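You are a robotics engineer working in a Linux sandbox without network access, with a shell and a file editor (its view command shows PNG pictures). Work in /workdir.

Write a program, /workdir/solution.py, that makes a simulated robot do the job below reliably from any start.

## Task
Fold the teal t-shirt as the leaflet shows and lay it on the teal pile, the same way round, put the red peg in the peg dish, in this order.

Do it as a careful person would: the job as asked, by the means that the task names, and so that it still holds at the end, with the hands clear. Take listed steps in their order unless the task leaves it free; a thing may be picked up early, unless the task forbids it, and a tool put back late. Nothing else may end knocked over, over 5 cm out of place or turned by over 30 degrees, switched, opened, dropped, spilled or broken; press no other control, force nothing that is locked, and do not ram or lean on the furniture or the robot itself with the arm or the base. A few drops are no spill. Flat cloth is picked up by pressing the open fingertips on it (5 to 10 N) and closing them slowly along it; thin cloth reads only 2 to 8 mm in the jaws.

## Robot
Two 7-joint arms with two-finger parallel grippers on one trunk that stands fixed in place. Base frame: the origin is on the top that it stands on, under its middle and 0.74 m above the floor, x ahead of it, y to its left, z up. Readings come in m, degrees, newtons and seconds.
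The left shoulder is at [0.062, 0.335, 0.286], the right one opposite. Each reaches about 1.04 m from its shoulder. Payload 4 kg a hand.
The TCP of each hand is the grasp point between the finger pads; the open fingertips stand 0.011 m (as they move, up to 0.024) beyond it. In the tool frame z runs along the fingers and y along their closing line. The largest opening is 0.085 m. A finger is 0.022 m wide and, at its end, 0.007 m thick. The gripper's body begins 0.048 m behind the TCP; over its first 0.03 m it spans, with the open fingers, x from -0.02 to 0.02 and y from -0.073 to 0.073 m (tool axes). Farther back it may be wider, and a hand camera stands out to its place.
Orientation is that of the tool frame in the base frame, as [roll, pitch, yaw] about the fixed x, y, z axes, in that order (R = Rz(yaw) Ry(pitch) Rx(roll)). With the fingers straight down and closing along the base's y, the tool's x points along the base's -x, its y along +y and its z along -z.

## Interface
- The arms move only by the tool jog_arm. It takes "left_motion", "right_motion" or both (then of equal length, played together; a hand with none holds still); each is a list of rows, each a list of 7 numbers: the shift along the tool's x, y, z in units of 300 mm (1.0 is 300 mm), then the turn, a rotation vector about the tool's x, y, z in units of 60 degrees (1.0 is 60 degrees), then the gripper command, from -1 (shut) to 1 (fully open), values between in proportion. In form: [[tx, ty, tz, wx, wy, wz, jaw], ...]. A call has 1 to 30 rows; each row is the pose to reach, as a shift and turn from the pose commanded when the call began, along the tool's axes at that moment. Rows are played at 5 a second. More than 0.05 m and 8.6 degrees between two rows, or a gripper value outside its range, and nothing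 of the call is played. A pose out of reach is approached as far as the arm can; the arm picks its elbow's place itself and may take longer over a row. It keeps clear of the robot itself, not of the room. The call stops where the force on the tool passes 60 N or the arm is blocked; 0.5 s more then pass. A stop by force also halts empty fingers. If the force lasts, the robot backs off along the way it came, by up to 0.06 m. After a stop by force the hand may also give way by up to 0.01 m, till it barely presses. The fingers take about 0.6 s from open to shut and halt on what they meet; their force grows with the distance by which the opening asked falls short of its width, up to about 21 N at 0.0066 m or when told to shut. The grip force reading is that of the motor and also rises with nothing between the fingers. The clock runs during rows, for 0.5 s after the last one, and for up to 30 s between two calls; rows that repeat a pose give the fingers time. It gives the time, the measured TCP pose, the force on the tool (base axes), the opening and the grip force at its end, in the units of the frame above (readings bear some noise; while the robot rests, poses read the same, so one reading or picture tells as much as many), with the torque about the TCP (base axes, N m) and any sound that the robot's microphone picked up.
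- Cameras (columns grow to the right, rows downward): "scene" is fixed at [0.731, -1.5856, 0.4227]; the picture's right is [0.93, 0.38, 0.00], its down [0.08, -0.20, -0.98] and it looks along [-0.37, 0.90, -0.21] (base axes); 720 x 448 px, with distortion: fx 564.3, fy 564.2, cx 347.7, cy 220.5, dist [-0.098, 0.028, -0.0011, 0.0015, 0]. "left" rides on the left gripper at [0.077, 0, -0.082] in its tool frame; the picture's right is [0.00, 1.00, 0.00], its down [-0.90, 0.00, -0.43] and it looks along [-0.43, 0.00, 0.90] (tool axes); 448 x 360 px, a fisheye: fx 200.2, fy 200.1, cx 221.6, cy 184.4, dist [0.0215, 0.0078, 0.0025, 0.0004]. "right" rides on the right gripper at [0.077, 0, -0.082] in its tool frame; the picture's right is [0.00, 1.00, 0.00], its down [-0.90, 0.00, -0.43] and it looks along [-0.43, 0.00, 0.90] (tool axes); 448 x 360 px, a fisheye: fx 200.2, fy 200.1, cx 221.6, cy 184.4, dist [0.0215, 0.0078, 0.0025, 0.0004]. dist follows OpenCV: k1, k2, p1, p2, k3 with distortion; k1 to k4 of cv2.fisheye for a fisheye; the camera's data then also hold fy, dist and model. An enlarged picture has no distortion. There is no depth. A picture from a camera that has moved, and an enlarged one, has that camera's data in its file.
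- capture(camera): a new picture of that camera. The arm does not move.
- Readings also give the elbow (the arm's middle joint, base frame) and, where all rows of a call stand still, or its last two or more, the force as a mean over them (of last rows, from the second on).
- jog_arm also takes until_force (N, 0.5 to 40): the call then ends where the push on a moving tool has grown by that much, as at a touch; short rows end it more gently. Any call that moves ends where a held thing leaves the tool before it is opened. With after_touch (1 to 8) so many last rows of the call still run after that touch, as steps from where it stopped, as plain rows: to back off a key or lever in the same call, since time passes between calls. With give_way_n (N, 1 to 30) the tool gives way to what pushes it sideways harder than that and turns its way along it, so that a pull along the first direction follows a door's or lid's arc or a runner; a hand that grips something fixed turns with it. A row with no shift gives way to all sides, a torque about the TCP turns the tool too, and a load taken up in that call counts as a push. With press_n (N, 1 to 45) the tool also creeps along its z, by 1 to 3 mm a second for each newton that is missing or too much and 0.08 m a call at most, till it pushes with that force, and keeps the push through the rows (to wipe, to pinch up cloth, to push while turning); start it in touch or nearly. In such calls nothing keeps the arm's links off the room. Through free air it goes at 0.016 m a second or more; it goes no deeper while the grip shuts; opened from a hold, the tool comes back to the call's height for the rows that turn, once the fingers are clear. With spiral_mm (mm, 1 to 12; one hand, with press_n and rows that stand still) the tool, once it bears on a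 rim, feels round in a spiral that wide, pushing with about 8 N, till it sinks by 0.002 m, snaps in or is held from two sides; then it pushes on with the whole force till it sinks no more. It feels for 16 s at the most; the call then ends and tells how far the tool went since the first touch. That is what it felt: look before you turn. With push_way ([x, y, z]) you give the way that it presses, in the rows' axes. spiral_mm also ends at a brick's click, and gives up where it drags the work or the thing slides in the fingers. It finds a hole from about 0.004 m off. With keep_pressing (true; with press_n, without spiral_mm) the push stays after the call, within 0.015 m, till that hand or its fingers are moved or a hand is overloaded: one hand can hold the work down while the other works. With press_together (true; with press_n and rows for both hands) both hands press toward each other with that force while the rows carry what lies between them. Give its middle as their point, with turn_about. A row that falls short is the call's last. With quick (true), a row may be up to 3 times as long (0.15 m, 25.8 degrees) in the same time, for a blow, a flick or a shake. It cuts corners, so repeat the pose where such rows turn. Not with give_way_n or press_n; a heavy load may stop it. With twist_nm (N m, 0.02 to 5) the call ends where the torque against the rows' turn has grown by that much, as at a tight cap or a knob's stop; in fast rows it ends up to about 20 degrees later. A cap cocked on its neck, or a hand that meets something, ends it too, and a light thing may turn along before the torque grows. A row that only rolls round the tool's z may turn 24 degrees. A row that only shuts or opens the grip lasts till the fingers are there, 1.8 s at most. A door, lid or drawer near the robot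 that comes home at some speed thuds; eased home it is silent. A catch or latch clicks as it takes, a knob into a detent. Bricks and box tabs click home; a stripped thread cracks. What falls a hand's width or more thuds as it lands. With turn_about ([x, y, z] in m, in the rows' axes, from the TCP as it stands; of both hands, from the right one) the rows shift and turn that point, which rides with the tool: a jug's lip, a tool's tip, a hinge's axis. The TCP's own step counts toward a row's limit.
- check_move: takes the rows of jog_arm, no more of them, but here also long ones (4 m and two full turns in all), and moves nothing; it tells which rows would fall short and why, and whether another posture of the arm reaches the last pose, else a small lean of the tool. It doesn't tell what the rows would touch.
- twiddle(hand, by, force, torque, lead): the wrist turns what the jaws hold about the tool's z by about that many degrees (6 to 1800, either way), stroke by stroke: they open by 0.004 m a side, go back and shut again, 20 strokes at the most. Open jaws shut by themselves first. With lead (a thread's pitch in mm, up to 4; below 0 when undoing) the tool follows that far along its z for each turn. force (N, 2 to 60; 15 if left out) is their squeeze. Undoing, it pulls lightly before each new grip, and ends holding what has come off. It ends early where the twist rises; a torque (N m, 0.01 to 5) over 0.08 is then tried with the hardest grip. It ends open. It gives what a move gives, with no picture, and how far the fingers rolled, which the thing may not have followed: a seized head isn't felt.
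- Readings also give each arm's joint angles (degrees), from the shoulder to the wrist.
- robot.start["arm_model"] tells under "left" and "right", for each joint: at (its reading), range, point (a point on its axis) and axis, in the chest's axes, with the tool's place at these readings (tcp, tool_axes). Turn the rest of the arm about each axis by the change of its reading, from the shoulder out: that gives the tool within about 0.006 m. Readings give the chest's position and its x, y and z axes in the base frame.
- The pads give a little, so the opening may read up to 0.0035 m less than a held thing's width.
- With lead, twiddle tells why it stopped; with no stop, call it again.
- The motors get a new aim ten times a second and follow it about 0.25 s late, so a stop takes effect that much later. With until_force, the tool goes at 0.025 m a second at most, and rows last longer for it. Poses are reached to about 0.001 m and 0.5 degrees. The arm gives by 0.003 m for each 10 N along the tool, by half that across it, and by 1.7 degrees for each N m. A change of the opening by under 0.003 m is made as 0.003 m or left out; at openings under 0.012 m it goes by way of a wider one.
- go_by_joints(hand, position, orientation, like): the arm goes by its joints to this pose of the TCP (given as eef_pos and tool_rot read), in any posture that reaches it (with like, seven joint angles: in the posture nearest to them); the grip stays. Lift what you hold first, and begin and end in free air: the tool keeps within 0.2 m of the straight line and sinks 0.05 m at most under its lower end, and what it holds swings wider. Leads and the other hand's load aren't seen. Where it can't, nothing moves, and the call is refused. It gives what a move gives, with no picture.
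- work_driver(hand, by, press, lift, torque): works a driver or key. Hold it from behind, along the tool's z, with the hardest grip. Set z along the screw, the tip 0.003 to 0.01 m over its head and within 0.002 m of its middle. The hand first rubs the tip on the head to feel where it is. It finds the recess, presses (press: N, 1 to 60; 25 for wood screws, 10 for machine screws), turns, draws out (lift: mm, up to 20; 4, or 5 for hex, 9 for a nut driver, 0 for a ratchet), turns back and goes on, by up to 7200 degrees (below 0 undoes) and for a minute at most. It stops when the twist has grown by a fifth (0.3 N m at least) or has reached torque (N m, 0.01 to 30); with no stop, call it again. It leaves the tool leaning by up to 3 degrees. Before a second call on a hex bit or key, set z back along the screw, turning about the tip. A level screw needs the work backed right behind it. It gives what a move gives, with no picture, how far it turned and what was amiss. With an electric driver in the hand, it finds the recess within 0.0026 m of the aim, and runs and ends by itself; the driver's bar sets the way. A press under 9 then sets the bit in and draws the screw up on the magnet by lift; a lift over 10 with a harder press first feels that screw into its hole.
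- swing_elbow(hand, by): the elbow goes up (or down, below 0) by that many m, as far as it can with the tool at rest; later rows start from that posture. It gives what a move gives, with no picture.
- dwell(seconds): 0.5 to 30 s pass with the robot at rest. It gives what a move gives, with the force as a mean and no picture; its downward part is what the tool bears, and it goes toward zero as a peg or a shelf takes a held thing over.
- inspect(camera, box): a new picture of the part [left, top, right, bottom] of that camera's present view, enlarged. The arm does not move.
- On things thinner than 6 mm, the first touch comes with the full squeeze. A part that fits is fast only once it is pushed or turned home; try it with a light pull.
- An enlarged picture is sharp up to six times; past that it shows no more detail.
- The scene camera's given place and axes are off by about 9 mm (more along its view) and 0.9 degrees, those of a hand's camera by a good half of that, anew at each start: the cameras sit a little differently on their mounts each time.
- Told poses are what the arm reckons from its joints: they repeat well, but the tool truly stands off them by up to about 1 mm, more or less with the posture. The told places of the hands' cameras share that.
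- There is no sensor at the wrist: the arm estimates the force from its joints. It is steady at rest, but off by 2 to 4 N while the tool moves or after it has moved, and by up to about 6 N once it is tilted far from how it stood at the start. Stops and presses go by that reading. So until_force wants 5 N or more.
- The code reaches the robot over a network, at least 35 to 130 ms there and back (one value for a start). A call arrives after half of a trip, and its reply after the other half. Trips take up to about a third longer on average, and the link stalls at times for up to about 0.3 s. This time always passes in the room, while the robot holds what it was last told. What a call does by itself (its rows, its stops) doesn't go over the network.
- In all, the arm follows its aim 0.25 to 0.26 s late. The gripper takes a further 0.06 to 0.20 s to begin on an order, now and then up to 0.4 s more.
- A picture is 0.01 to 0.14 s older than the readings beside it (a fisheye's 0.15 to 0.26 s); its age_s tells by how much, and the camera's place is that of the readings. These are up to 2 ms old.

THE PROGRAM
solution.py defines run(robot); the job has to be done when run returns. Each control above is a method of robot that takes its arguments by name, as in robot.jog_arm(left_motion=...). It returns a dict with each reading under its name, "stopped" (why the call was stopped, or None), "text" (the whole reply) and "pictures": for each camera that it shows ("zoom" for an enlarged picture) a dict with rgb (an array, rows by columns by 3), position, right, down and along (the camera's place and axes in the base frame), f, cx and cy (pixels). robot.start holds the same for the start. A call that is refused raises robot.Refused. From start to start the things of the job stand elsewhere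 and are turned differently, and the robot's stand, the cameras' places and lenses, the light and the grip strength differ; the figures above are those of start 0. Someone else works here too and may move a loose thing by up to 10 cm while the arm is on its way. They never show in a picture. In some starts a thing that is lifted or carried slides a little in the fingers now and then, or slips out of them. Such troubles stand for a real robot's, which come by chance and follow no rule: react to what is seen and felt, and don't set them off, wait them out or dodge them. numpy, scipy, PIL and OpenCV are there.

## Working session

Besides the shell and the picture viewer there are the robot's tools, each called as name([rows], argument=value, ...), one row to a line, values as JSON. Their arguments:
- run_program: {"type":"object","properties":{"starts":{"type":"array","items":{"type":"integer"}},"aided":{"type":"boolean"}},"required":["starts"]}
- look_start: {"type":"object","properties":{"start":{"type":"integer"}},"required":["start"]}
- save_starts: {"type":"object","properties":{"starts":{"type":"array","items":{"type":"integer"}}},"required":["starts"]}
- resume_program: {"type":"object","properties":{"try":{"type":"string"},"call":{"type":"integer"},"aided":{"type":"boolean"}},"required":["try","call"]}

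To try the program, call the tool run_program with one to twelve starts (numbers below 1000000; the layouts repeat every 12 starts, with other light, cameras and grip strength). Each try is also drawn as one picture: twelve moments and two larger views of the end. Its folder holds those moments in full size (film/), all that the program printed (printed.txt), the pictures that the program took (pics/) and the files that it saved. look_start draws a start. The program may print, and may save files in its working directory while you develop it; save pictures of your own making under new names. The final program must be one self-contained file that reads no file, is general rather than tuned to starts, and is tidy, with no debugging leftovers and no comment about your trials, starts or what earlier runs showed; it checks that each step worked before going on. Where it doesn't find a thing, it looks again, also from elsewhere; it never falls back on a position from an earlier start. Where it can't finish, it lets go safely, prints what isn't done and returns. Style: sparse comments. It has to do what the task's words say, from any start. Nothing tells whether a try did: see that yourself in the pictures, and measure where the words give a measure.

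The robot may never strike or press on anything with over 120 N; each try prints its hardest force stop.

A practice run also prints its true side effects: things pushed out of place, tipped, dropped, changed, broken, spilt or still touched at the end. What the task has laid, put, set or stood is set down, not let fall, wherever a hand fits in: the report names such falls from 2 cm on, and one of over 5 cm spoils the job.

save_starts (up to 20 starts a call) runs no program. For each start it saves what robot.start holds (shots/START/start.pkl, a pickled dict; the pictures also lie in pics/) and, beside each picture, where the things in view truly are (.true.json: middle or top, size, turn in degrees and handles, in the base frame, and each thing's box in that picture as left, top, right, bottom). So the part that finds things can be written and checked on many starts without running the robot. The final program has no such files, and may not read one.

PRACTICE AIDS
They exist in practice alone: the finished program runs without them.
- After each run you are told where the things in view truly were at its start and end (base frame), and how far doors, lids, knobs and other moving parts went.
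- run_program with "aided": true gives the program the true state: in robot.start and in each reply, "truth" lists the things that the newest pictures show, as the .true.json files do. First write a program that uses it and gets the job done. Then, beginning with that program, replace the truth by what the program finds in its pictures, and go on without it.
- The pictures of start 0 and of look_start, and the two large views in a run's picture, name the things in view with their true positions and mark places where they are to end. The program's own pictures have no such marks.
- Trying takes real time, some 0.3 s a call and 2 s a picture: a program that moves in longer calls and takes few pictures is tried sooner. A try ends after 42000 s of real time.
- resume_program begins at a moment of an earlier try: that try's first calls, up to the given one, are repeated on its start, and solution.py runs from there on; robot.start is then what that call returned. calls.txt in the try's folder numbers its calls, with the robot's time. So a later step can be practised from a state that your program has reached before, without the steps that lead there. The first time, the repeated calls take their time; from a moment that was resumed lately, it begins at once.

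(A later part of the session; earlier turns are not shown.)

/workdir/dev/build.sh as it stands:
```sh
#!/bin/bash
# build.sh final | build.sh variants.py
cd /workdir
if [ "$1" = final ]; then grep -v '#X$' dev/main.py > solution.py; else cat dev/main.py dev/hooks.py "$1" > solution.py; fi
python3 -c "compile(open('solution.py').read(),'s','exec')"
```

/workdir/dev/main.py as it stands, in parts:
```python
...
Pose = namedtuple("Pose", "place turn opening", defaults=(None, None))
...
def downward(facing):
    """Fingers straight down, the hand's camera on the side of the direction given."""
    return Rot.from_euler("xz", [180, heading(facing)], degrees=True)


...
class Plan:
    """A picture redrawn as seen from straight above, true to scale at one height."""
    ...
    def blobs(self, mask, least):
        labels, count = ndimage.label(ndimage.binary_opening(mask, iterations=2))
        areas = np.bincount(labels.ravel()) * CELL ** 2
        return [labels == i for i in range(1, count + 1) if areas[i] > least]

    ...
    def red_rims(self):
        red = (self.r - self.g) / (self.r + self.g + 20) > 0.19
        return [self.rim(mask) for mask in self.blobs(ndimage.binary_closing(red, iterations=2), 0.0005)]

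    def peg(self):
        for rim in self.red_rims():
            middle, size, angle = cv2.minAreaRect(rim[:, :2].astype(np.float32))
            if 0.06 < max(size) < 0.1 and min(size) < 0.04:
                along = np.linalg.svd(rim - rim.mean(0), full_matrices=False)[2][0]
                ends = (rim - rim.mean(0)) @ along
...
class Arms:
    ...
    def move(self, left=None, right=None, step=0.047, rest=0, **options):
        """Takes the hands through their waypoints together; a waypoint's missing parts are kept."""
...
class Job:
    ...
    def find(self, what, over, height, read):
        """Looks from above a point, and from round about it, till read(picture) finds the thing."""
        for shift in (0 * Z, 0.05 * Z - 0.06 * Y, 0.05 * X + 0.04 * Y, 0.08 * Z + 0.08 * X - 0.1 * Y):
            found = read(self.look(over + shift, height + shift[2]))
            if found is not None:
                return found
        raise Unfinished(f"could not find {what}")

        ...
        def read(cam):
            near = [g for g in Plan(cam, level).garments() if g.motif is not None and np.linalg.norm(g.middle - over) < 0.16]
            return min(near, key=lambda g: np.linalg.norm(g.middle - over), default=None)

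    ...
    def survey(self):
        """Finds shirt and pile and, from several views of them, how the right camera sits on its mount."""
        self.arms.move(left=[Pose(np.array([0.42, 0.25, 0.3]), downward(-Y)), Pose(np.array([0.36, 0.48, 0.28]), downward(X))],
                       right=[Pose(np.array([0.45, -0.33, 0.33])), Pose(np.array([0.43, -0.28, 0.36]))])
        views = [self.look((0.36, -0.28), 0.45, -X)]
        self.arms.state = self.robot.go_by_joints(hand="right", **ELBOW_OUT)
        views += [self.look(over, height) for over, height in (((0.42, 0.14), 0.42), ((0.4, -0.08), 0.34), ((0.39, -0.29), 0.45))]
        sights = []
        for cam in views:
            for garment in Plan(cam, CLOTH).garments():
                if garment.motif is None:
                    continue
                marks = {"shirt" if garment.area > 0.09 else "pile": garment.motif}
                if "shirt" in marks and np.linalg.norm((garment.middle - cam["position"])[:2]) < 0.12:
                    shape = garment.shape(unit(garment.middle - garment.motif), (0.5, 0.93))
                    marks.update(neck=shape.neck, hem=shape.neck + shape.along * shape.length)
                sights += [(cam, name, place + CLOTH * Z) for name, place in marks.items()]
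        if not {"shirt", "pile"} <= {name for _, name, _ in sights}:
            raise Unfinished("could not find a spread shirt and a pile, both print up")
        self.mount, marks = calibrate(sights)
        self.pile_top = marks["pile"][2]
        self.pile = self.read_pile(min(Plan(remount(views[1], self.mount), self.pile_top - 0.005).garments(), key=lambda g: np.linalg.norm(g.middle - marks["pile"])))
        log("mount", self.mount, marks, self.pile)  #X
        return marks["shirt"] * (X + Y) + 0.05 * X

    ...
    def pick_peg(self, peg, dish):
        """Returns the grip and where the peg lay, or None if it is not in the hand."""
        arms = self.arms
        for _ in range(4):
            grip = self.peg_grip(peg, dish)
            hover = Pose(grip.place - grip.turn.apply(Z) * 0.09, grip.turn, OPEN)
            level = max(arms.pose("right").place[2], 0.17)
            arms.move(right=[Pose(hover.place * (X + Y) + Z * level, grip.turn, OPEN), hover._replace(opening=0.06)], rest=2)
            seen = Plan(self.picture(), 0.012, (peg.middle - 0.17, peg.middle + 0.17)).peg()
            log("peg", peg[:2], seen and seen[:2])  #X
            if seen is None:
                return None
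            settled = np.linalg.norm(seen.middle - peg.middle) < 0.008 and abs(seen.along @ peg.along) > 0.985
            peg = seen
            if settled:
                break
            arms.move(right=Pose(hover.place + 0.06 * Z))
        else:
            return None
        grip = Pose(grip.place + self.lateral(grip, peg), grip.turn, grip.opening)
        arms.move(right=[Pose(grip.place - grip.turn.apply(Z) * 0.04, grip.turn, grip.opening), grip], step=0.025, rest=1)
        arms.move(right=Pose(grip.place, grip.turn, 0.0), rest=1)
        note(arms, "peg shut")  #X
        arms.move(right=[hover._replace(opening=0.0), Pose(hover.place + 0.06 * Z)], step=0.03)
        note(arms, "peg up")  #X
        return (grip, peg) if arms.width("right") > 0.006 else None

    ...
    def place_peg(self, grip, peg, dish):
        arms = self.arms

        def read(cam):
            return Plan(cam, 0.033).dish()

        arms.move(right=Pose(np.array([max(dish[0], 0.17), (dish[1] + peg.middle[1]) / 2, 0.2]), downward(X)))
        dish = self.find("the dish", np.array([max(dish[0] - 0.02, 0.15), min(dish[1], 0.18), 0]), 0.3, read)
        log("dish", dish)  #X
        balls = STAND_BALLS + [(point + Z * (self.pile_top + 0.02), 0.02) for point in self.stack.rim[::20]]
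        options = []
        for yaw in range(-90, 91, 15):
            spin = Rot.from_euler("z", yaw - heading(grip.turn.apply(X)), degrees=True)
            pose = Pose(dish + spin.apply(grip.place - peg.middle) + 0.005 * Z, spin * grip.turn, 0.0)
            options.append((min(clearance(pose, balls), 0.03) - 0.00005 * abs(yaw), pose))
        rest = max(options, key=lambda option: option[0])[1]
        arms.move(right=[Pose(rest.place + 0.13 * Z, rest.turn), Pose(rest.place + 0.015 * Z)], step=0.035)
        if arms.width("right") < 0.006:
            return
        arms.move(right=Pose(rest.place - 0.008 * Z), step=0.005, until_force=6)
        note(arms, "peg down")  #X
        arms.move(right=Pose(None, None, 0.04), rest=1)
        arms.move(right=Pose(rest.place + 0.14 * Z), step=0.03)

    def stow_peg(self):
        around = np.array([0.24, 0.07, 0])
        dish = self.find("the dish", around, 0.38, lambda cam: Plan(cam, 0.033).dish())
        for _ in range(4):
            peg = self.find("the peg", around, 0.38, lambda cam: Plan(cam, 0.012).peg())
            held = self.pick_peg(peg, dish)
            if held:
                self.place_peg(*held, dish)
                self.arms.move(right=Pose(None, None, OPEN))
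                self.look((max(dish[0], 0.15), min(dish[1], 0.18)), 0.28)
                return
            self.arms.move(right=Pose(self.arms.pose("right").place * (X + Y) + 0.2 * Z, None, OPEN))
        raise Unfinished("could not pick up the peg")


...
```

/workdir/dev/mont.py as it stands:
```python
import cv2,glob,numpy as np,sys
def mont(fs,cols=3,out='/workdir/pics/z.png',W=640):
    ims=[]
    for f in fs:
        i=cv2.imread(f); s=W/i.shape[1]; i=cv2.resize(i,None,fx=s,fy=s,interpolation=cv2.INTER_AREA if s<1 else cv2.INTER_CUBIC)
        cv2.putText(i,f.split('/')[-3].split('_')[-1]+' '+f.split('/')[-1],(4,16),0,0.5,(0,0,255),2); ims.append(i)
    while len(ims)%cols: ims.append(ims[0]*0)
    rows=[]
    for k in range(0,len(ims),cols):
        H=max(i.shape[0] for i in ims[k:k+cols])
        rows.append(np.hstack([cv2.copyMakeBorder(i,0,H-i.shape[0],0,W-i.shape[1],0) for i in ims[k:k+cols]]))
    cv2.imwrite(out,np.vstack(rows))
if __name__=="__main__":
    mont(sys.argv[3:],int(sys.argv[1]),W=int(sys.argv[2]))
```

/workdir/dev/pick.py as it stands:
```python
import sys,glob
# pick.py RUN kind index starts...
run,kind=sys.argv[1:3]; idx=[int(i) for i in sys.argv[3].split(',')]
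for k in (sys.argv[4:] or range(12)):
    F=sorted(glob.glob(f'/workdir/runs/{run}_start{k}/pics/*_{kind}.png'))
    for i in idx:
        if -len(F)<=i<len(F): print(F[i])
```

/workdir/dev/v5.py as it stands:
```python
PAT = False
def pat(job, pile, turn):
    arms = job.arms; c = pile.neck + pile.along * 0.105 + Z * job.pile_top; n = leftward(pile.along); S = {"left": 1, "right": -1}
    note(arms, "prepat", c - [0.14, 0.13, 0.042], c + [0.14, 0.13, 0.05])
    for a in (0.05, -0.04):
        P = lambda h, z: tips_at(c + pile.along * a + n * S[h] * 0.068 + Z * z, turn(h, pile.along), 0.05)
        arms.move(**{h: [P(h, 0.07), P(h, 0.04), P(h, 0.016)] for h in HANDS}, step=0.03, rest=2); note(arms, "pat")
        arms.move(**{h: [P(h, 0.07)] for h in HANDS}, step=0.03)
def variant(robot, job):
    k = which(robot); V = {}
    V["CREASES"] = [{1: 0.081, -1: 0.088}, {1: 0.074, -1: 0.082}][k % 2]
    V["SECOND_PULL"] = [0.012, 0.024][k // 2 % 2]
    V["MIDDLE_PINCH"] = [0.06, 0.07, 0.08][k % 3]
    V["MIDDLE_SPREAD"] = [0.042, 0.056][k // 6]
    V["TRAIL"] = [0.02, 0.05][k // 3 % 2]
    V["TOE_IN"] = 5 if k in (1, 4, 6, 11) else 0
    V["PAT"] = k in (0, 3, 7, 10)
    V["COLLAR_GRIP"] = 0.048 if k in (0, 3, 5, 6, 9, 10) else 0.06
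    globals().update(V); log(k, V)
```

run_program(starts=[0,1,2,3,4,5,6,7,8,9,10,11], aided=true)

```text
start 0: the program ran to its end; ended at 50 s after 33 calls; force stops 0; side effects: red peg is still touched; picture: runs/010_start0/film.png
truly, at the start (base frame, m): teal t-shirt middle [0.366, -0.292, 0.002], its own corners (two of the hem, then the upper outer ends) [[0.581, -0.48, 0.002], [0.612, -0.149, -0.001], [0.275, -0.031, 0.003], [0.228, -0.533, 0.003]], the middle of its top edge [0.164, -0.273, 0.002], 100% lying open; red peg middle [0.178, 0.017, 0.008], turned 166.0 degrees; peg dish middle [0.071, 0.179, 0.018], turned 102.0 degrees; folded teal t-shirt middle [0.396, 0.166, 0.031], turned 101.0 degrees; washing basket middle [0.39, -0.71, 0.03], turned 90.0 degrees; folded teal t-shirt middle [0.385, 0.153, 0.01], turned 99.0 degrees
truly, at the end (base frame, m): teal t-shirt middle [0.366, -0.292, 0.002], its own corners (two of the hem, then the upper outer ends) [[0.581, -0.48, 0.002], [0.612, -0.149, -0.001], [0.275, -0.031, 0.003], [0.228, -0.533, 0.003]], the middle of its top edge [0.164, -0.273, 0.002], 100% lying open; red peg middle [0.172, 0.078, 0.268], turned -179.0 degrees; peg dish middle [0.071, 0.179, 0.018], turned 102.0 degrees; folded teal t-shirt middle [0.396, 0.166, 0.031], turned 101.0 degrees; folded teal t-shirt middle [0.385, 0.153, 0.01], turned 99.0 degrees
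Not done: putting the peg in the dish (could not find the dish).

start 1: the program ran to its end; ended at 59 s after 36 calls; force stops 0; side effects: none; picture: runs/010_start1/film.png
truly, at the start (base frame, m): teal t-shirt middle [0.36, -0.309, 0.002], its own corners (two of the hem, then the upper outer ends) [[0.593, -0.473, 0.002], [0.59, -0.14, 0.002], [0.243, -0.058, 0.003], [0.248, -0.563, 0.003]], the middle of its top edge [0.157, -0.311, 0.002], 100% lying open; red peg middle [0.248, 0.06, 0.008], turned 9.0 degrees; peg dish middle [0.181, 0.198, 0.018], turned -110.0 degrees; folded teal t-shirt middle [0.459, 0.154, 0.031], turned 90.0 degrees; folded teal t-shirt middle [0.449, 0.151, 0.01], turned 87.0 degrees; washing basket middle [0.39, -0.71, 0.03], turned 90.0 degrees
truly, at the end (base frame, m): teal t-shirt middle [0.36, -0.309, 0.002], its own corners (two of the hem, then the upper outer ends) [[0.593, -0.473, 0.002], [0.59, -0.14, 0.002], [0.243, -0.058, 0.003], [0.248, -0.563, 0.003]], the middle of its top edge [0.157, -0.311, 0.002], 100% lying open; red peg middle [0.178, 0.2, 0.013], turned 0.0 degrees; peg dish middle [0.181, 0.198, 0.018], turned -110.0 degrees; folded teal t-shirt middle [0.459, 0.154, 0.031], turned 90.0 degrees; folded teal t-shirt middle [0.449, 0.151, 0.01], turned 87.0 degrees

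start 2: the program ran to its end; ended at 59 s after 36 calls; force stops 0; side effects: none; picture: runs/010_start2/film.png
truly, at the start (base frame, m): teal t-shirt middle [0.35, -0.302, 0.002], its own corners (two of the hem, then the upper outer ends) [[0.584, -0.465, 0.002], [0.578, -0.132, 0.002], [0.231, -0.052, 0.003], [0.239, -0.556, 0.003]], the middle of its top edge [0.147, -0.306, 0.002], 100% lying open; red peg middle [0.135, -0.026, 0.008], turned -19.0 degrees; peg dish middle [0.163, 0.155, 0.018], turned 121.0 degrees; folded teal t-shirt middle [0.42, 0.159, 0.031], turned 116.0 degrees; folded teal t-shirt middle [0.413, 0.154, 0.01], turned 113.0 degrees; washing basket middle [0.39, -0.71, 0.03], turned 90.0 degrees
truly, at the end (base frame, m): teal t-shirt middle [0.35, -0.302, 0.002], its own corners (two of the hem, then the upper outer ends) [[0.584, -0.465, 0.002], [0.578, -0.132, 0.002], [0.231, -0.052, 0.003], [0.239, -0.556, 0.003]], the middle of its top edge [0.147, -0.306, 0.002], 100% lying open; red peg middle [0.162, 0.158, 0.013], turned 0.0 degrees; peg dish middle [0.163, 0.155, 0.018], turned 121.0 degrees; folded teal t-shirt middle [0.42, 0.159, 0.031], turned 116.0 degrees; folded teal t-shirt middle [0.413, 0.154, 0.01], turned 113.0 degrees

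start 3: the program ran to its end; ended at 66 s after 46 calls; force stops 0; side effects: none; picture: runs/010_start3/film.png
truly, at the start (base frame, m): teal t-shirt middle [0.358, -0.275, 0.002], its own corners (two of the hem, then the upper outer ends) [[0.583, -0.45, 0.002], [0.595, -0.117, 0.002], [0.253, -0.019, 0.002], [0.234, -0.523, 0.003]], the middle of its top edge [0.155, -0.267, 0.002], 100% lying open; red peg middle [0.165, 0.018, 0.008], turned 167.0 degrees; peg dish middle [0.098, 0.151, 0.018], turned 89.0 degrees; folded teal t-shirt middle [0.429, 0.189, 0.031], turned 95.0 degrees; washing basket middle [0.39, -0.71, 0.03], turned 90.0 degrees; folded teal t-shirt middle [0.417, 0.182, 0.01], turned 92.0 degrees
truly, at the end (base frame, m): teal t-shirt middle [0.358, -0.275, 0.002], its own corners (two of the hem, then the upper outer ends) [[0.583, -0.45, 0.002], [0.595, -0.117, 0.002], [0.253, -0.019, 0.002], [0.234, -0.523, 0.003]], the middle of its top edge [0.155, -0.267, 0.002], 100% lying open; red peg middle [0.099, 0.152, 0.013], turned -179.0 degrees; peg dish middle [0.098, 0.151, 0.018], turned 89.0 degrees; folded teal t-shirt middle [0.429, 0.189, 0.031], turned 95.0 degrees; folded teal t-shirt middle [0.417, 0.182, 0.01], turned 92.0 degrees

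start 4: the program ran to its end; ended at 65 s after 40 calls; force stops 0; side effects: none; picture: runs/010_start4/film.png
truly, at the start (base frame, m): teal t-shirt middle [0.345, -0.292, 0.002], its own corners (two of the hem, then the upper outer ends) [[0.574, -0.461, 0.002], [0.578, -0.128, 0.002], [0.233, -0.038, 0.003], [0.227, -0.543, 0.003]], the middle of its top edge [0.142, -0.289, 0.002], 100% lying open; red peg middle [0.086, -0.051, 0.008], turned -90.0 degrees; peg dish middle [0.068, 0.19, 0.018], turned 79.0 degrees; washing basket middle [0.39, -0.71, 0.03], turned 90.0 degrees; folded teal t-shirt middle [0.387, 0.129, 0.031], turned 68.0 degrees; folded teal t-shirt middle [0.378, 0.125, 0.01], turned 66.0 degrees
truly, at the end (base frame, m): teal t-shirt middle [0.345, -0.292, 0.002], its own corners (two of the hem, then the upper outer ends) [[0.574, -0.461, 0.002], [0.578, -0.128, 0.002], [0.233, -0.038, 0.003], [0.227, -0.543, 0.003]], the middle of its top edge [0.142, -0.289, 0.002], 100% lying open; red peg middle [0.07, 0.195, 0.013], turned -13.0 degrees; peg dish middle [0.068, 0.19, 0.018], turned 79.0 degrees; folded teal t-shirt middle [0.387, 0.129, 0.031], turned 68.0 degrees; folded teal t-shirt middle [0.378, 0.125, 0.01], turned 66.0 degrees

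start 5: the program ran to its end; ended at 75 s after 49 calls; force stops 0; side effects: none; picture: runs/010_start5/film.png
truly, at the start (base frame, m): teal t-shirt middle [0.352, -0.29, 0.002], its own corners (two of the hem, then the upper outer ends) [[0.571, -0.472, 0.002], [0.594, -0.139, 0.002], [0.255, -0.03, 0.003], [0.22, -0.534, 0.003]], the middle of its top edge [0.149, -0.276, 0.002], 100% lying open; red peg middle [0.313, 0.0, 0.008], turned -156.0 degrees; peg dish middle [0.103, 0.147, 0.018], turned 175.0 degrees; folded teal t-shirt middle [0.413, 0.186, 0.031], turned 90.0 degrees; folded teal t-shirt middle [0.403, 0.183, 0.01], turned 88.0 degrees; washing basket middle [0.39, -0.71, 0.03], turned 90.0 degrees
truly, at the end (base frame, m): teal t-shirt middle [0.352, -0.29, 0.002], its own corners (two of the hem, then the upper outer ends) [[0.571, -0.472, 0.002], [0.594, -0.139, 0.002], [0.255, -0.03, 0.003], [0.22, -0.534, 0.003]], the middle of its top edge [0.149, -0.276, 0.002], 100% lying open; red peg middle [0.313, 0.0, 0.008], turned -156.0 degrees; peg dish middle [0.103, 0.147, 0.018], turned 175.0 degrees; folded teal t-shirt middle [0.413, 0.186, 0.031], turned 90.0 degrees; folded teal t-shirt middle [0.403, 0.183, 0.01], turned 88.0 degrees
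Not done: putting the peg in the dish (could not pick up the peg).

start 6: the program ran to its end; ended at 61 s after 34 calls; force stops 0; side effects: none; picture: runs/010_start6/film.png
truly, at the start (base frame, m): teal t-shirt middle [0.35, -0.308, 0.002], its own corners (two of the hem, then the upper outer ends) [[0.585, -0.47, 0.002], [0.578, -0.137, 0.002], [0.23, -0.058, 0.003], [0.24, -0.563, 0.003]], the middle of its top edge [0.147, -0.312, 0.002], 100% lying open; red peg middle [0.225, 0.048, 0.008], turned 59.0 degrees; peg dish middle [0.199, 0.234, 0.018], turned -22.0 degrees; folded teal t-shirt middle [0.445, 0.158, 0.031], turned 93.0 degrees; folded teal t-shirt middle [0.433, 0.152, 0.01], turned 91.0 degrees
truly, at the end (base frame, m): teal t-shirt middle [0.35, -0.308, 0.002], its own corners (two of the hem, then the upper outer ends) [[0.585, -0.47, 0.002], [0.578, -0.137, 0.002], [0.23, -0.058, 0.003], [0.24, -0.563, 0.003]], the middle of its top edge [0.147, -0.312, 0.002], 100% lying open; red peg middle [0.198, 0.236, 0.013], turned 1.0 degrees; peg dish middle [0.199, 0.234, 0.018], turned -22.0 degrees; folded teal t-shirt middle [0.445, 0.158, 0.031], turned 93.0 degrees; folded teal t-shirt middle [0.433, 0.152, 0.01], turned 91.0 degrees

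start 7: the program ran to its end; ended at 59 s after 34 calls; force stops 0; side effects: none; picture: runs/010_start7/film.png
truly, at the start (base frame, m): teal t-shirt middle [0.345, -0.269, 0.002], its own corners (two of the hem, then the upper outer ends) [[0.574, -0.439, 0.002], [0.579, -0.106, 0.002], [0.234, -0.015, 0.003], [0.226, -0.519, 0.003]], the middle of its top edge [0.142, -0.266, 0.002], 100% lying open; red peg middle [0.047, 0.095, 0.008], turned 101.0 degrees; peg dish middle [0.22, 0.175, 0.018], turned 90.0 degrees; folded teal t-shirt middle [0.446, 0.162, 0.031], turned 98.0 degrees; folded teal t-shirt middle [0.435, 0.153, 0.01], turned 95.0 degrees; washing basket middle [0.39, -0.71, 0.03], turned 90.0 degrees
truly, at the end (base frame, m): teal t-shirt middle [0.345, -0.269, 0.002], its own corners (two of the hem, then the upper outer ends) [[0.574, -0.439, 0.002], [0.579, -0.106, 0.002], [0.234, -0.015, 0.003], [0.226, -0.519, 0.003]], the middle of its top edge [0.142, -0.266, 0.002], 100% lying open; red peg middle [0.209, 0.176, 0.013], turned -1.0 degrees; peg dish middle [0.219, 0.175, 0.018], turned 90.0 degrees; folded teal t-shirt middle [0.446, 0.162, 0.031], turned 98.0 degrees; folded teal t-shirt middle [0.435, 0.153, 0.01], turned 95.0 degrees

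start 8: the program ran to its end; ended at 66 s after 40 calls; force stops 0; side effects: none; picture: runs/010_start8/film.png
truly, at the start (base frame, m): teal t-shirt middle [0.344, -0.289, 0.002], its own corners (two of the hem, then the upper outer ends) [[0.576, -0.455, 0.002], [0.575, -0.122, 0.002], [0.229, -0.037, 0.003], [0.229, -0.542, 0.003]], the middle of its top edge [0.141, -0.289, 0.002], 100% lying open; red peg middle [0.152, 0.009, 0.008], turned -81.0 degrees; peg dish middle [0.055, 0.164, 0.018], turned 47.0 degrees; folded teal t-shirt middle [0.421, 0.088, 0.031], turned 76.0 degrees; folded teal t-shirt middle [0.412, 0.088, 0.01], turned 73.0 degrees; washing basket middle [0.39, -0.71, 0.03], turned 90.0 degrees
truly, at the end (base frame, m): teal t-shirt middle [0.344, -0.289, 0.002], its own corners (two of the hem, then the upper outer ends) [[0.576, -0.455, 0.002], [0.575, -0.122, 0.002], [0.229, -0.037, 0.003], [0.229, -0.542, 0.003]], the middle of its top edge [0.141, -0.289, 0.002], 100% lying open; red peg middle [0.052, 0.164, 0.013], turned -1.0 degrees; peg dish middle [0.055, 0.164, 0.018], turned 47.0 degrees; folded teal t-shirt middle [0.421, 0.088, 0.031], turned 76.0 degrees; folded teal t-shirt middle [0.412, 0.088, 0.01], turned 73.0 degrees

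start 9: the program ran to its end; ended at 82 s after 49 calls; force stops 0; side effects: none; picture: runs/010_start9/film.png
truly, at the start (base frame, m): teal t-shirt middle [0.344, -0.261, 0.002], its own corners (two of the hem, then the upper outer ends) [[0.571, -0.433, 0.002], [0.579, -0.1, 0.002], [0.235, -0.006, 0.003], [0.223, -0.51, 0.003]], the middle of its top edge [0.141, -0.256, 0.002], 100% lying open; red peg middle [0.307, -0.002, 0.008], turned 155.0 degrees; peg dish middle [0.086, 0.128, 0.018], turned -4.0 degrees; folded teal t-shirt middle [0.44, 0.178, 0.031], turned 84.0 degrees; folded teal t-shirt middle [0.43, 0.181, 0.01], turned 81.0 degrees; washing basket middle [0.39, -0.71, 0.03], turned 90.0 degrees
truly, at the end (base frame, m): teal t-shirt middle [0.344, -0.261, 0.002], its own corners (two of the hem, then the upper outer ends) [[0.571, -0.433, 0.002], [0.579, -0.1, 0.002], [0.235, -0.006, 0.003], [0.223, -0.51, 0.003]], the middle of its top edge [0.141, -0.256, 0.002], 100% lying open; red peg middle [0.307, -0.002, 0.008], turned 155.0 degrees; peg dish middle [0.086, 0.128, 0.018], turned -4.0 degrees; folded teal t-shirt middle [0.44, 0.178, 0.031], turned 84.0 degrees; folded teal t-shirt middle [0.43, 0.181, 0.01], turned 81.0 degrees
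Not done: putting the peg in the dish (could not pick up the peg).

start 10: the program ran to its end; ended at 59 s after 36 calls; force stops 0; side effects: none; picture: runs/010_start10/film.png
truly, at the start (base frame, m): teal t-shirt middle [0.35, -0.287, 0.002], its own corners (two of the hem, then the upper outer ends) [[0.58, -0.455, 0.002], [0.583, -0.123, 0.002], [0.237, -0.034, 0.003], [0.233, -0.538, 0.003]], the middle of its top edge [0.147, -0.285, 0.002], 100% lying open; red peg middle [0.097, -0.041, 0.008], turned 148.0 degrees; peg dish middle [0.17, 0.187, 0.018], turned -64.0 degrees; washing basket middle [0.39, -0.71, 0.03], turned 90.0 degrees; folded teal t-shirt middle [0.423, 0.194, 0.031], turned 77.0 degrees; folded teal t-shirt middle [0.413, 0.195, 0.01], turned 74.0 degrees
truly, at the end (base frame, m): teal t-shirt middle [0.35, -0.287, 0.002], its own corners (two of the hem, then the upper outer ends) [[0.58, -0.455, 0.002], [0.583, -0.123, 0.002], [0.237, -0.034, 0.003], [0.233, -0.538, 0.003]], the middle of its top edge [0.147, -0.285, 0.002], 100% lying open; red peg middle [0.168, 0.188, 0.013], turned -164.0 degrees; peg dish middle [0.17, 0.187, 0.018], turned -64.0 degrees; folded teal t-shirt middle [0.423, 0.194, 0.031], turned 77.0 degrees; folded teal t-shirt middle [0.413, 0.195, 0.01], turned 74.0 degrees

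start 11: the program ran to its end; ended at 60 s after 36 calls; force stops 0; side effects: none; picture: runs/010_start11/film.png
truly, at the start (base frame, m): teal t-shirt middle [0.363, -0.275, 0.002], its own corners (two of the hem, then the upper outer ends) [[0.588, -0.45, 0.002], [0.6, -0.117, 0.002], [0.258, -0.019, 0.003], [0.239, -0.523, 0.003]], the middle of its top edge [0.16, -0.267, 0.002], 100% lying open; red peg middle [0.109, -0.014, 0.008], turned 178.0 degrees; peg dish middle [0.166, 0.169, 0.018], turned 99.0 degrees; folded teal t-shirt middle [0.433, 0.152, 0.031], turned 107.0 degrees; folded teal t-shirt middle [0.423, 0.14, 0.01], turned 104.0 degrees; washing basket middle [0.39, -0.71, 0.03], turned 90.0 degrees
truly, at the end (base frame, m): teal t-shirt middle [0.363, -0.275, 0.002], its own corners (two of the hem, then the upper outer ends) [[0.588, -0.45, 0.002], [0.6, -0.117, 0.002], [0.258, -0.019, 0.003], [0.239, -0.523, 0.003]], the middle of its top edge [0.16, -0.267, 0.002], 100% lying open; red peg middle [0.166, 0.173, 0.013], turned 165.0 degrees; peg dish middle [0.166, 0.169, 0.018], turned 99.0 degrees; folded teal t-shirt middle [0.433, 0.152, 0.031], turned 107.0 degrees; folded teal t-shirt middle [0.423, 0.14, 0.01], turned 104.0 degrees
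```

```bash
cd /workdir; for k in 0 3 5 9 7; do echo "== $k"; grep -v TRUTH runs/010_start$k/log.txt | cut -c1-420; done; for k in 1 2 4 6 8 10 11; do echo "== $k"; grep -E "SHORT|STOP|score|^peg \(" runs/010_start$k/log.txt | cut -c1-300; done
```

```text
== 0
0
mount [ 0.0061 -0.0061 -0.0075 -0.0137  0.0062 -0.0028] {'hem': array([ 0.5944, -0.315 ,  0.003 ]), 'neck': array([ 0.1655, -0.2764,  0.003 ]), 'pile': array([0.4373, 0.1731, 0.0321]), 'shirt': array([ 0.3081, -0.288 ,  0.003 ])} Shape(neck=array([0.2996, 0.1465, 0.    ]), along=array([0.9821, 0.1885, 0.    ]), length=np.float64(0.209053445773088), width=np.float64(0.18162159085917148))
flat Shape(neck=array([ 0.1662, -0.2764,  0.    ]), along=array([ 0.996 , -0.0892,  0.    ]), length=np.float64(0.4301217093493805), width=np.float64(0.32856015385510245))
pile Shape(neck=array([0.3001, 0.1463, 0.    ]), along=array([0.9817, 0.1906, 0.    ]), length=np.float64(0.2088560672525402), width=np.float64(0.18055021668369398))
pile t=31.4 | l [0.3605 0.4794 0.2798] F[-0.2  0.7 -0.3] w=0.0851 g=0.1 q[-13   6  16 106  -2  69  29] | r [0.3557 0.1653 0.3241] F[-1.3 -0.7  0. ] w=0.0851 g=0.2 q[ 41  44 -57  55  46  95 -84] rt=106
grip score 0.020968287314544174
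peg (array([0.1774, 0.0177, 0.    ]), array([ 0.9683, -0.2498,  0.    ])) (array([0.1772, 0.017 , 0.    ]), array([ 0.9692, -0.2461,  0.    ]))
peg shut t=40.3 | l [0.3605 0.4793 0.2799] F[-0.3  0.6 -0.5] w=0.0851 g=0.0 q[-13   6  16 106  -2  69  29] | r [0.1771 0.0176 0.0261] F[0.1 0.8 0.1] w=0.0167 g=20.9 q[  43   44  -41  121   53   35 -136] rt=139
peg up t=42.0 | l [0.3605 0.4793 0.2799] F[-0.2  0.7 -0.5] w=0.0851 g=0.0 q[-13   6  16 106  -2  69  29] | r [0.1781 0.0171 0.1757] F[-0.3  0.2 -1.5] w=0.0167 g=20.9 q[  28   30  -61  111   31   57 -118] rt=146
== 3
3
mount [ 0.0002  0.0002 -0.0061  0.005   0.0035 -0.0032] {'hem': array([ 0.5885, -0.2836,  0.003 ]), 'neck': array([ 0.1568, -0.2672,  0.003 ]), 'pile': array([0.4722, 0.192 , 0.0338]), 'shirt': array([ 0.3   , -0.2728,  0.003 ])} Shape(neck=array([0.3299, 0.1812, 0.    ]), along=array([0.9972, 0.0742, 0.    ]), length=np.float64(0.21058392861600286), width=np.float64(0.18109249524304707))
flat Shape(neck=array([ 0.157 , -0.2668,  0.    ]), along=array([ 0.9993, -0.0382,  0.    ]), length=np.float64(0.43153120818167473), width=np.float64(0.3283653276699155))
pile Shape(neck=array([0.331 , 0.1818, 0.    ]), along=array([0.9972, 0.0742, 0.    ]), length=np.float64(0.2096645460940345), width=np.float64(0.1792713192193897))
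pile t=31.7 | l [0.3599 0.4794 0.2802] F[ 1.2 -0.6  0.2] w=0.0852 g=0.1 q[  1   6  31 106  -3  69  30] | r [0.3869 0.189  0.3262] F[ 0.7 -0.1  0.9] w=0.0852 g=0.0 q[ 45  48 -54  44  48  98 -78] rt=111
grip score 0.020974285662943272
peg (array([0.1643, 0.0198, 0.    ]), array([ 0.9743, -0.2253,  0.    ])) (array([0.0507, 0.1138, 0.    ]), array([ 0.8393, -0.5437,  0.    ]))
grip score -0.001514171395642926
peg (array([0.0507, 0.1138, 0.    ]), array([ 0.8393, -0.5437,  0.    ])) (array([0.1636, 0.0194, 0.    ]), array([ 0.9735, -0.2289,  0.    ]))
grip score 0.020973456667215003
peg (array([0.1636, 0.0194, 0.    ]), array([ 0.9735, -0.2289,  0.    ])) (array([0.164 , 0.0189, 0.    ]), array([ 0.9752, -0.2214,  0.    ]))
peg shut t=46.8 | l [0.36   0.4793 0.2802] F[ 1.  -0.4  0.3] w=0.0852 g=0.1 q[  1   6  31 106  -3  69  30] | r [0.1634 0.0189 0.026 ] F[-0.8 -1.2  1.6] w=0.0168 g=21.0 q[  45   44  -40  121   52   34 -137] rt=166
peg up t=48.6 | l [0.36   0.4793 0.2802] F[ 0.8 -0.4  0.1] w=0.0852 g=0.1 q[  1   6  31 106  -3  69  30] | r [0.163  0.0186 0.1764] F[ 1.  -0.2  2.2] w=0.0168 g=21.2 q[  30   30  -61  112   31   57 -119] rt=175
dish [0.0969 0.1519 0.    ]
STOP stopped in row 5 (right hand): the force on the tool changed by as much as was asked; the commanded pose now lies on the row's line, as far along as the tool got
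peg down t=60.6 | l [0.36   0.4793 0.2802] F[ 1.3 -0.3  0.4] w=0.0852 g=0.1 q[  1   6  31 106  -3  69  30] | r [0.0967 0.1523 0.0307] F[ 1.1 -0.6  3.2] w=0.0168 g=20.7 q[  58   54  -46   97   49   50 -125] rt=239
== 5
5
mount [-0.     -0.0056 -0.002  -0.0073  0.0039  0.0015] {'hem': array([ 0.5822, -0.3078,  0.003 ]), 'neck': array([ 0.1503, -0.2771,  0.003 ]), 'pile': array([0.4557, 0.1839, 0.0322]), 'shirt': array([ 0.2936, -0.2873,  0.003 ])} Shape(neck=array([0.312 , 0.1852, 0.    ]), along=array([ 1.    , -0.0058,  0.    ]), length=np.float64(0.21318888222499982), width=np.float64(0.18339301798142413))
flat Shape(neck=array([ 0.15  , -0.2765,  0.    ]), along=array([ 0.9975, -0.071 ,  0.    ]), length=np.float64(0.43282885682001165), width=np.float64(0.32924134392122445))
pile Shape(neck=array([0.312, 0.185, 0.   ]), along=array([1.    , 0.0018, 0.    ]), length=np.float64(0.21306102563009655), width=np.float64(0.18164779830794636))
pile t=31.1 | l [0.3596 0.4801 0.28  ] F[-0.2 -0.1  1.3] w=0.0853 g=0.0 q[-12   6  17 106  -2  69  29] | r [0.3687 0.1847 0.3239] F[-0.1  1.6 -0.4] w=0.0853 g=0.0 q[ 45  46 -54  48  46  97 -81] rt=107
grip score 0.02091004914470657
peg (array([ 0.3115, -0.0006,  0.    ]), array([0.91  , 0.4145, 0.    ])) (array([0.1535, 0.1325, 0.    ]), array([0.1188, 0.9929, 0.    ]))
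grip score -0.0031969258555651033
peg (array([0.1535, 0.1325, 0.    ]), array([0.1188, 0.9929, 0.    ])) None
grip score 0.020909393485881923
peg (array([ 0.3117, -0.0006,  0.    ]), array([0.9094, 0.4159, 0.    ])) (array([0.1537, 0.1325, 0.    ]), array([0.119 , 0.9929, 0.    ]))
grip score -0.003042793136931763
peg (array([0.1537, 0.1325, 0.    ]), array([0.119 , 0.9929, 0.    ])) None
grip score 0.02091237754653197
peg (array([ 0.3121, -0.0003,  0.    ]), array([0.9124, 0.4093, 0.    ])) (array([0.1537, 0.1328, 0.    ]), array([0.1284, 0.9917, 0.    ]))
grip score -0.0032116353483491863
peg (array([0.1537, 0.1328, 0.    ]), array([0.1284, 0.9917, 0.    ])) None
grip score 0.020913459824401345
peg (array([ 0.3115, -0.0007,  0.    ]), array([0.9135, 0.4069, 0.    ])) (array([0.1537, 0.1324, 0.    ]), array([0.1206, 0.9927, 0.    ]))
grip score -0.0030231148445419207
peg (array([0.1537, 0.1324, 0.    ]), array([0.1206, 0.9927, 0.    ])) None
== 9
9
mount [ 0.0017  0.0012  0.0073 -0.0085  0.0091  0.0008] {'hem': array([ 0.5758, -0.2663,  0.003 ]), 'neck': array([ 0.1415, -0.2556,  0.003 ]), 'pile': array([0.4818, 0.1729, 0.0347]), 'shirt': array([ 0.286, -0.259,  0.003])} Shape(neck=array([0.3389, 0.1897, 0.    ]), along=array([ 0.9941, -0.1086,  0.    ]), length=np.float64(0.21349832175208067), width=np.float64(0.1837301966486678))
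flat Shape(neck=array([ 0.1415, -0.2552,  0.    ]), along=array([ 0.9997, -0.0252,  0.    ]), length=np.float64(0.43500066026122497), width=np.float64(0.33100404137671213))
pile Shape(neck=array([0.34  , 0.1897, 0.    ]), along=array([ 0.9943, -0.107 ,  0.    ]), length=np.float64(0.21246357811565708), width=np.float64(0.1817281454391108))
pile t=33.2 | l [0.3609 0.4793 0.2799] F[-0.5 -0.2 -0.7] w=0.0853 g=0.1 q[  0   6  29 106  -3  69  31] | r [0.3964 0.1791 0.3268] F[-0.7 -0.4  0.3] w=0.0853 g=0.0 q[ 43  48 -54  45  47  98 -77] rt=112
grip score 0.02089428313712026
peg (array([ 0.3054, -0.0007,  0.    ]), array([ 0.8943, -0.4475,  0.    ])) (array([0.1421, 0.1218, 0.    ]), array([-0.,  1.,  0.]))
grip score 0.0004290787423482105
peg (array([0.1421, 0.1218, 0.    ]), array([-0.,  1.,  0.])) None
grip score 0.020893169093241317
peg (array([ 0.3056, -0.0008,  0.    ]), array([ 0.8932, -0.4497,  0.    ])) (array([0.142 , 0.1216, 0.    ]), array([0.0059, 1.    , 0.    ]))
grip score 0.0005209226295228963
peg (array([0.142 , 0.1216, 0.    ]), array([0.0059, 1.    , 0.    ])) None
grip score 0.020894928542969555
peg (array([ 0.3054, -0.0006,  0.    ]), array([ 0.8949, -0.4462,  0.    ])) (array([0.142 , 0.1214, 0.    ]), array([0.0037, 1.    , 0.    ]))
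grip score 0.00045084147132220734
peg (array([0.142 , 0.1214, 0.    ]), array([0.0037, 1.    , 0.    ])) None
grip score 0.02089818422144208
peg (array([ 0.3056, -0.0003,  0.    ]), array([ 0.8982, -0.4396,  0.    ])) (array([0.1419, 0.1211, 0.    ]), array([0.0077, 1.    , 0.    ]))
grip score 0.00044956675146746924
peg (array([0.1419, 0.1211, 0.    ]), array([0.0077, 1.    , 0.    ])) None
== 7
7
mount [-0.0052 -0.0015  0.0053 -0.0003  0.0067 -0.0133] {'hem': array([ 0.5749, -0.2728,  0.003 ]), 'neck': array([ 0.1431, -0.2657,  0.003 ]), 'pile': array([0.4881, 0.1671, 0.0335]), 'shirt': array([ 0.2869, -0.2679,  0.003 ])} Shape(neck=array([0.3462, 0.1496, 0.    ]), along=array([0.992 , 0.1266, 0.    ]), length=np.float64(0.21092491176005293), width=np.float64(0.17982775623048802))
flat Shape(neck=array([ 0.1424, -0.2651,  0.    ]), along=array([ 0.9999, -0.0164,  0.    ]), length=np.float64(0.4322360817462616), width=np.float64(0.3280122318204747))
pile Shape(neck=array([0.3477, 0.15  , 0.    ]), along=array([0.9917, 0.1285, 0.    ]), length=np.float64(0.2100761332373213), width=np.float64(0.17926952230904827))
pile t=31.7 | l [0.3607 0.4787 0.2797] F[0.5 0.7 0.3] w=0.0852 g=0.1 q[  6   6  37 106  -4  69  32] | r [0.4008 0.1625 0.3266] F[-0.4 -0.2  1.2] w=0.0852 g=0.0 q[ 40  46 -55  49  46  96 -77] rt=112
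grip score 0.019787337898680722
peg (array([0.0466, 0.0961, 0.    ]), array([ 0.2127, -0.9771, -0.    ])) (array([0.0441, 0.1025, 0.    ]), array([ 0.1724, -0.985 , -0.    ]))
peg shut t=43.0 | l [0.3607 0.4786 0.2797] F[0.7 0.6 0.3] w=0.0852 g=0.1 q[  6   6  37 106  -4  69  32] | r [0.0452 0.0968 0.0265] F[ 0.6 -0.5 -0.5] w=0.0168 g=41.4 q[ 53  64 -68 108  69  62 -49] rt=154
peg up t=44.8 | l [0.3607 0.4786 0.2797] F[0.5 0.8 0.3] w=0.0852 g=0.0 q[  6   6  37 106  -4  69  32] | r [0.0471 0.0951 0.1767] F[-0.3 -0.3  0.6] w=0.0168 g=41.8 q[ 48  52 -82 100  53  77 -38] rt=162
dish [0.2188 0.176  0.    ]
STOP stopped in row 5 (right hand): the force on the tool changed by as much as was asked; the commanded pose now lies on the row's line, as far along as the tool got
peg down t=53.2 | l [0.3607 0.4786 0.2797] F[0.6 0.7 0.4] w=0.0852 g=0.1 q[  6   6  37 106  -4  69  32] | r [0.2122 0.1764 0.0311] F[-0.3 -2.5  3.5] w=0.0168 g=41.9 q[  47   59  -49   87   50   57 -110] rt=208
== 1
grip score 0.020987358606150565
peg (array([0.2473, 0.0611, 0.    ]), array([0.9874, 0.1585, 0.    ])) (array([0.247, 0.06 , 0.   ]), array([0.9864, 0.1646, 0.    ]))
STOP stopped in row 5 (right hand): the force on the tool changed by as much as was asked; the commanded pose now lies on the row's line, as far along as the tool got
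== 2
grip score 0.020940379131131268
peg (array([ 0.135 , -0.0235,  0.    ]), array([ 0.9404, -0.3401,  0.    ])) (array([ 0.1349, -0.0257,  0.    ]), array([ 0.9442, -0.3295,  0.    ]))
STOP stopped in row 5 (right hand): the force on the tool changed by as much as was asked; the commanded pose now lies on the row's line, as far along as the tool got
== 4
grip score 0.005734406180558698
peg (array([ 0.0875, -0.0504,  0.    ]), array([-0.0207, -0.9998, -0.    ])) (array([ 0.0847, -0.0524,  0.    ]), array([ 0.0014, -1.    , -0.    ]))
STOP stopped in row 5 (right hand): the force on the tool changed by as much as was asked; the commanded pose now lies on the row's line, as far along as the tool got
== 6
grip score 0.02051685617730792
peg (array([0.225 , 0.0486, 0.    ]), array([0.5169, 0.8561, 0.    ])) (array([0.2251, 0.0472, 0.    ]), array([0.5143, 0.8576, 0.    ]))
STOP stopped in row 5 (right hand): the force on the tool changed by as much as was asked; the commanded pose now lies on the row's line, as far along as the tool got
== 8
grip score 0.015159210847960717
peg (array([0.1522, 0.0086, 0.    ]), array([ 0.1592, -0.9872, -0.    ])) (array([0.1514, 0.0086, 0.    ]), array([ 0.1813, -0.9834, -0.    ]))
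STOP stopped in row 5 (right hand): the force on the tool changed by as much as was asked; the commanded pose now lies on the row's line, as far along as the tool got
== 10
grip score 0.01804650306297601
peg (array([ 0.0979, -0.0382,  0.    ]), array([ 0.8465, -0.5324,  0.    ])) (array([ 0.0981, -0.0415,  0.    ]), array([ 0.8444, -0.5357,  0.    ]))
STOP stopped in row 5 (right hand): the force on the tool changed by as much as was asked; the commanded pose now lies on the row's line, as far along as the tool got
== 11
grip score 0.018199949408941492
peg (array([ 0.1085, -0.0126,  0.    ]), array([ 0.9999, -0.0101,  0.    ])) (array([ 0.1096, -0.0136,  0.    ]), array([ 0.9998, -0.0199,  0.    ]))
STOP stopped in row 5 (right hand): the force on the tool changed by as much as was asked; the commanded pose now lies on the row's line, as far along as the tool got
```

```bash
cd /workdir/dev; ls ../runs/010_start0/pics/*.png ../runs/010_start5/pics/*.png | xargs -n1 basename | tr '\n' ' '; python3 mont.py 4 448 $(python3 pick.py 010 right -6,-5,-4,-3,-2,-1 0) $(python3 pick.py 010 right 7,8,9 5) $(python3 pick.py 010 right -3,-2,-1 4)
```

```text
000_left.png 000_right.png 000_scene.png 004_right.png 008_right.png 010_right.png 013_right.png 015_right.png 019_right.png 022_right.png 024_right.png 026_right.png 034_right.png 036_right.png 038_right.png 041_right.png 000_left.png 000_right.png 000_scene.png 004_right.png 008_right.png 010_right.png 013_right.png 015_right.png 019_right.png 022_right.png 024_right.png 026_right.png 030_right.png 033_right.png 036_right.png 039_right.png 043_right.png 046_right.png 049_right.png 053_right.png 056_right.png 059_right.png 
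```

View /workdir/pics/z.png

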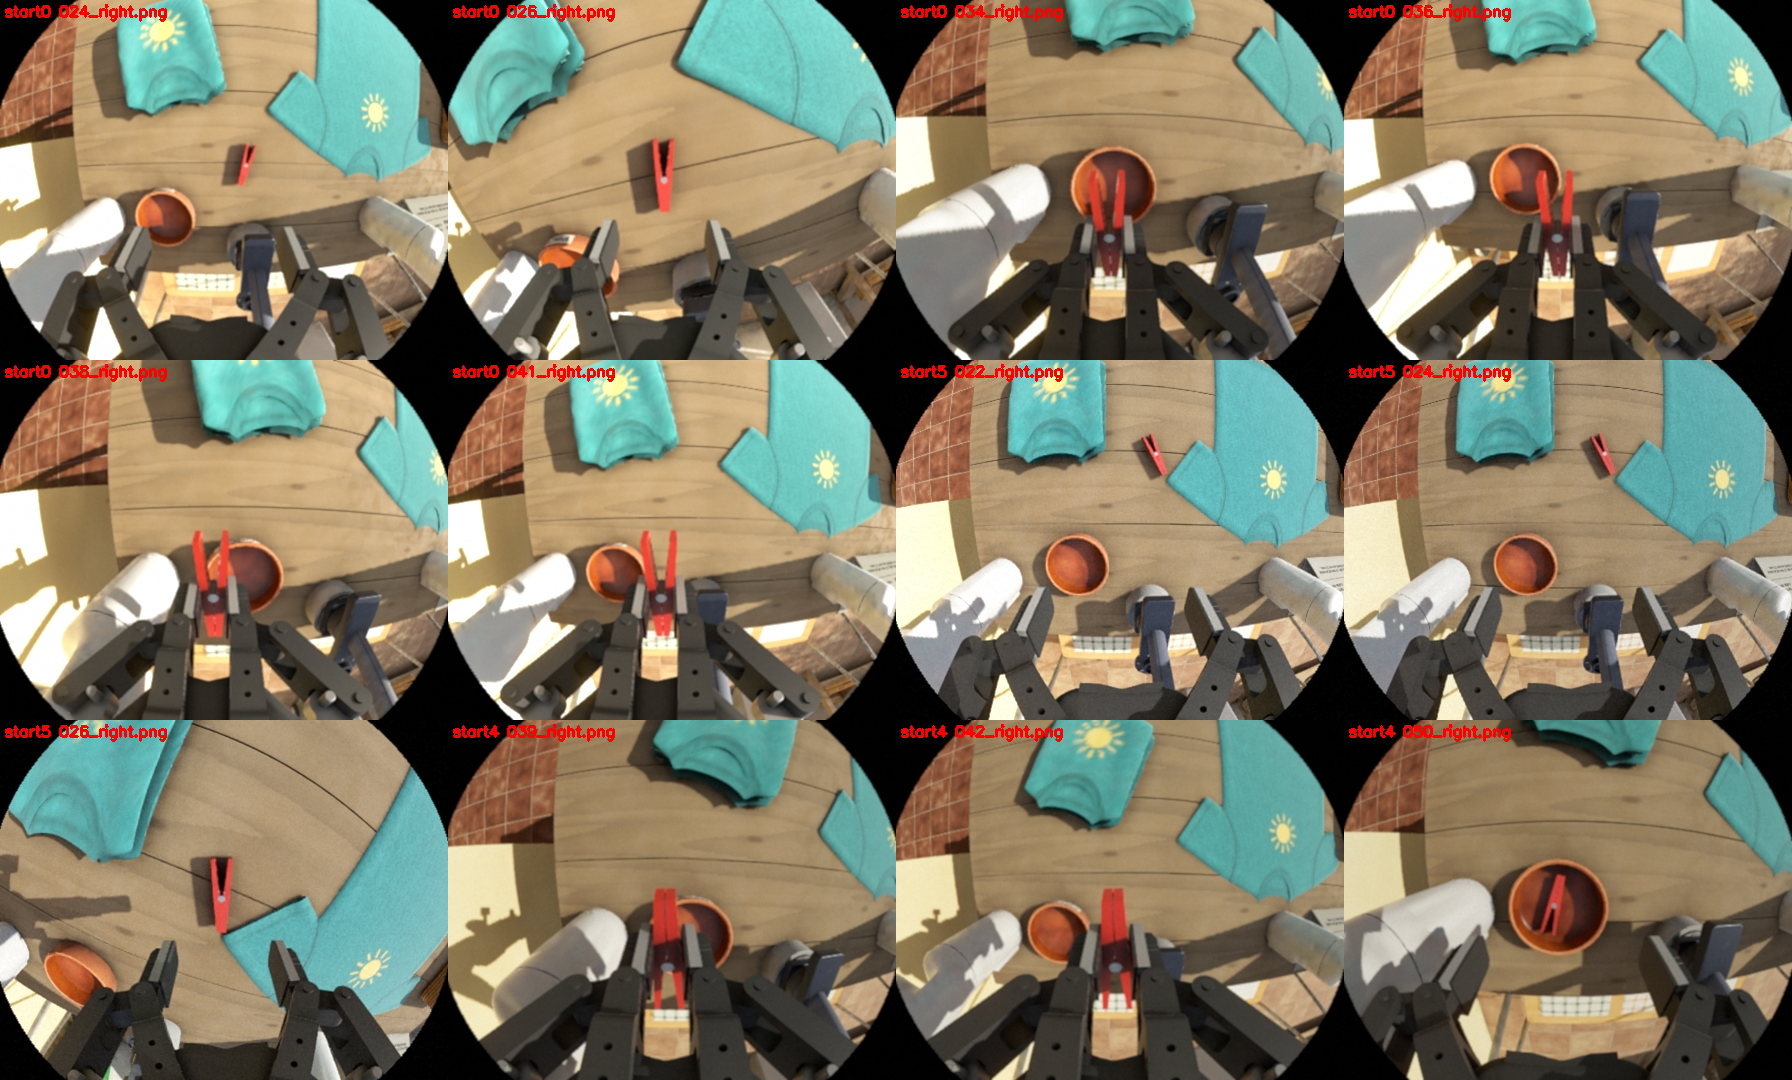

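```bash
cd /workdir/dev; python3 - <<'EOF'
s=open('main.py').read()
s=s.replace('''        return [self.rim(mask) for mask in self.blobs(ndimage.binary_closing(red, iterations=2), 0.0005)]

    def peg(self):
        for rim in self.red_rims():
            middle, size, angle = cv2.minAreaRect(rim[:, :2].astype(np.float32))
            if 0.06 < max(size) < 0.1 and min(size) < 0.04:
''','''        return [self.rim(mask) for mask in self.blobs(ndimage.binary_closing(red, iterations=2), 0.0005) if mask[4:-4, 4:-4].sum() == mask.sum()]

    def peg(self, dish):
        for rim in self.red_rims():
            middle, size, _ = cv2.minAreaRect(rim[:, :2].astype(np.float32))
            if 0.06 < max(size) < 0.1 and min(size) < 0.04 and np.linalg.norm(middle - dish[:2]) > 0.068:
''')
s=s.replace("(peg.middle - 0.17, peg.middle + 0.17)).peg()","(peg.middle - 0.17, peg.middle + 0.17)).peg(dish)")
s=s.replace("Plan(cam, 0.012).peg())","Plan(cam, 0.012).peg(dish))")
s=s.replace('''        arms.move(right=Pose(np.array([max(dish[0], 0.17), (dish[1] + peg.middle[1]) / 2, 0.2]), downward(X)))
        dish = self.find("the dish", np.array([max(dish[0] - 0.02, 0.15), min(dish[1], 0.18), 0]), 0.3, read)
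''','''        dish = self.find("the dish", np.array([max(dish[0], 0.19), dish[1] - 0.16, 0]), 0.32, read)
''')
s=s.replace('''self.pile_top = marks["pile"][2]''','''self.pile_top = marks["pile"][2] + 0.008''')
s=s.replace("self.pile_top - 0.005","self.pile_top - 0.008")
open('main.py','w').write(s)
EOF
./build.sh dev/v5.py; grep -n "pile_top" main.py | cut -c1-200
```

```text
353:        self.pile_top = marks["pile"][2] + 0.008
354:        self.pile = self.read_pile(min(Plan(remount(views[1], self.mount), self.pile_top - 0.008).garments(), key=lambda g: np.linalg.norm(g.middle - marks["pile"])))
428:        self.pile = pile = self.read_pile(self.find_garment("the pile", self.pile.neck + self.pile.along * 0.1, self.pile_top - 0.008))
451:        clear = hang + self.pile_top + 0.016
454:        laid = pile.neck + pile.along * (pile.length + 0.004 - MIDDLE_PINCH / 2) + Z * self.pile_top
479:        self.stack = self.find_garment("the stack", pile.neck + pile.along * 0.1, self.pile_top + 0.02)
484:        balls = STAND_BALLS + [(point + Z * (self.pile_top + 0.02), 0.02) for point in self.stack.rim[::20]]
536:        balls = STAND_BALLS + [(point + Z * (self.pile_top + 0.02), 0.02) for point in self.stack.rim[::20]]
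```

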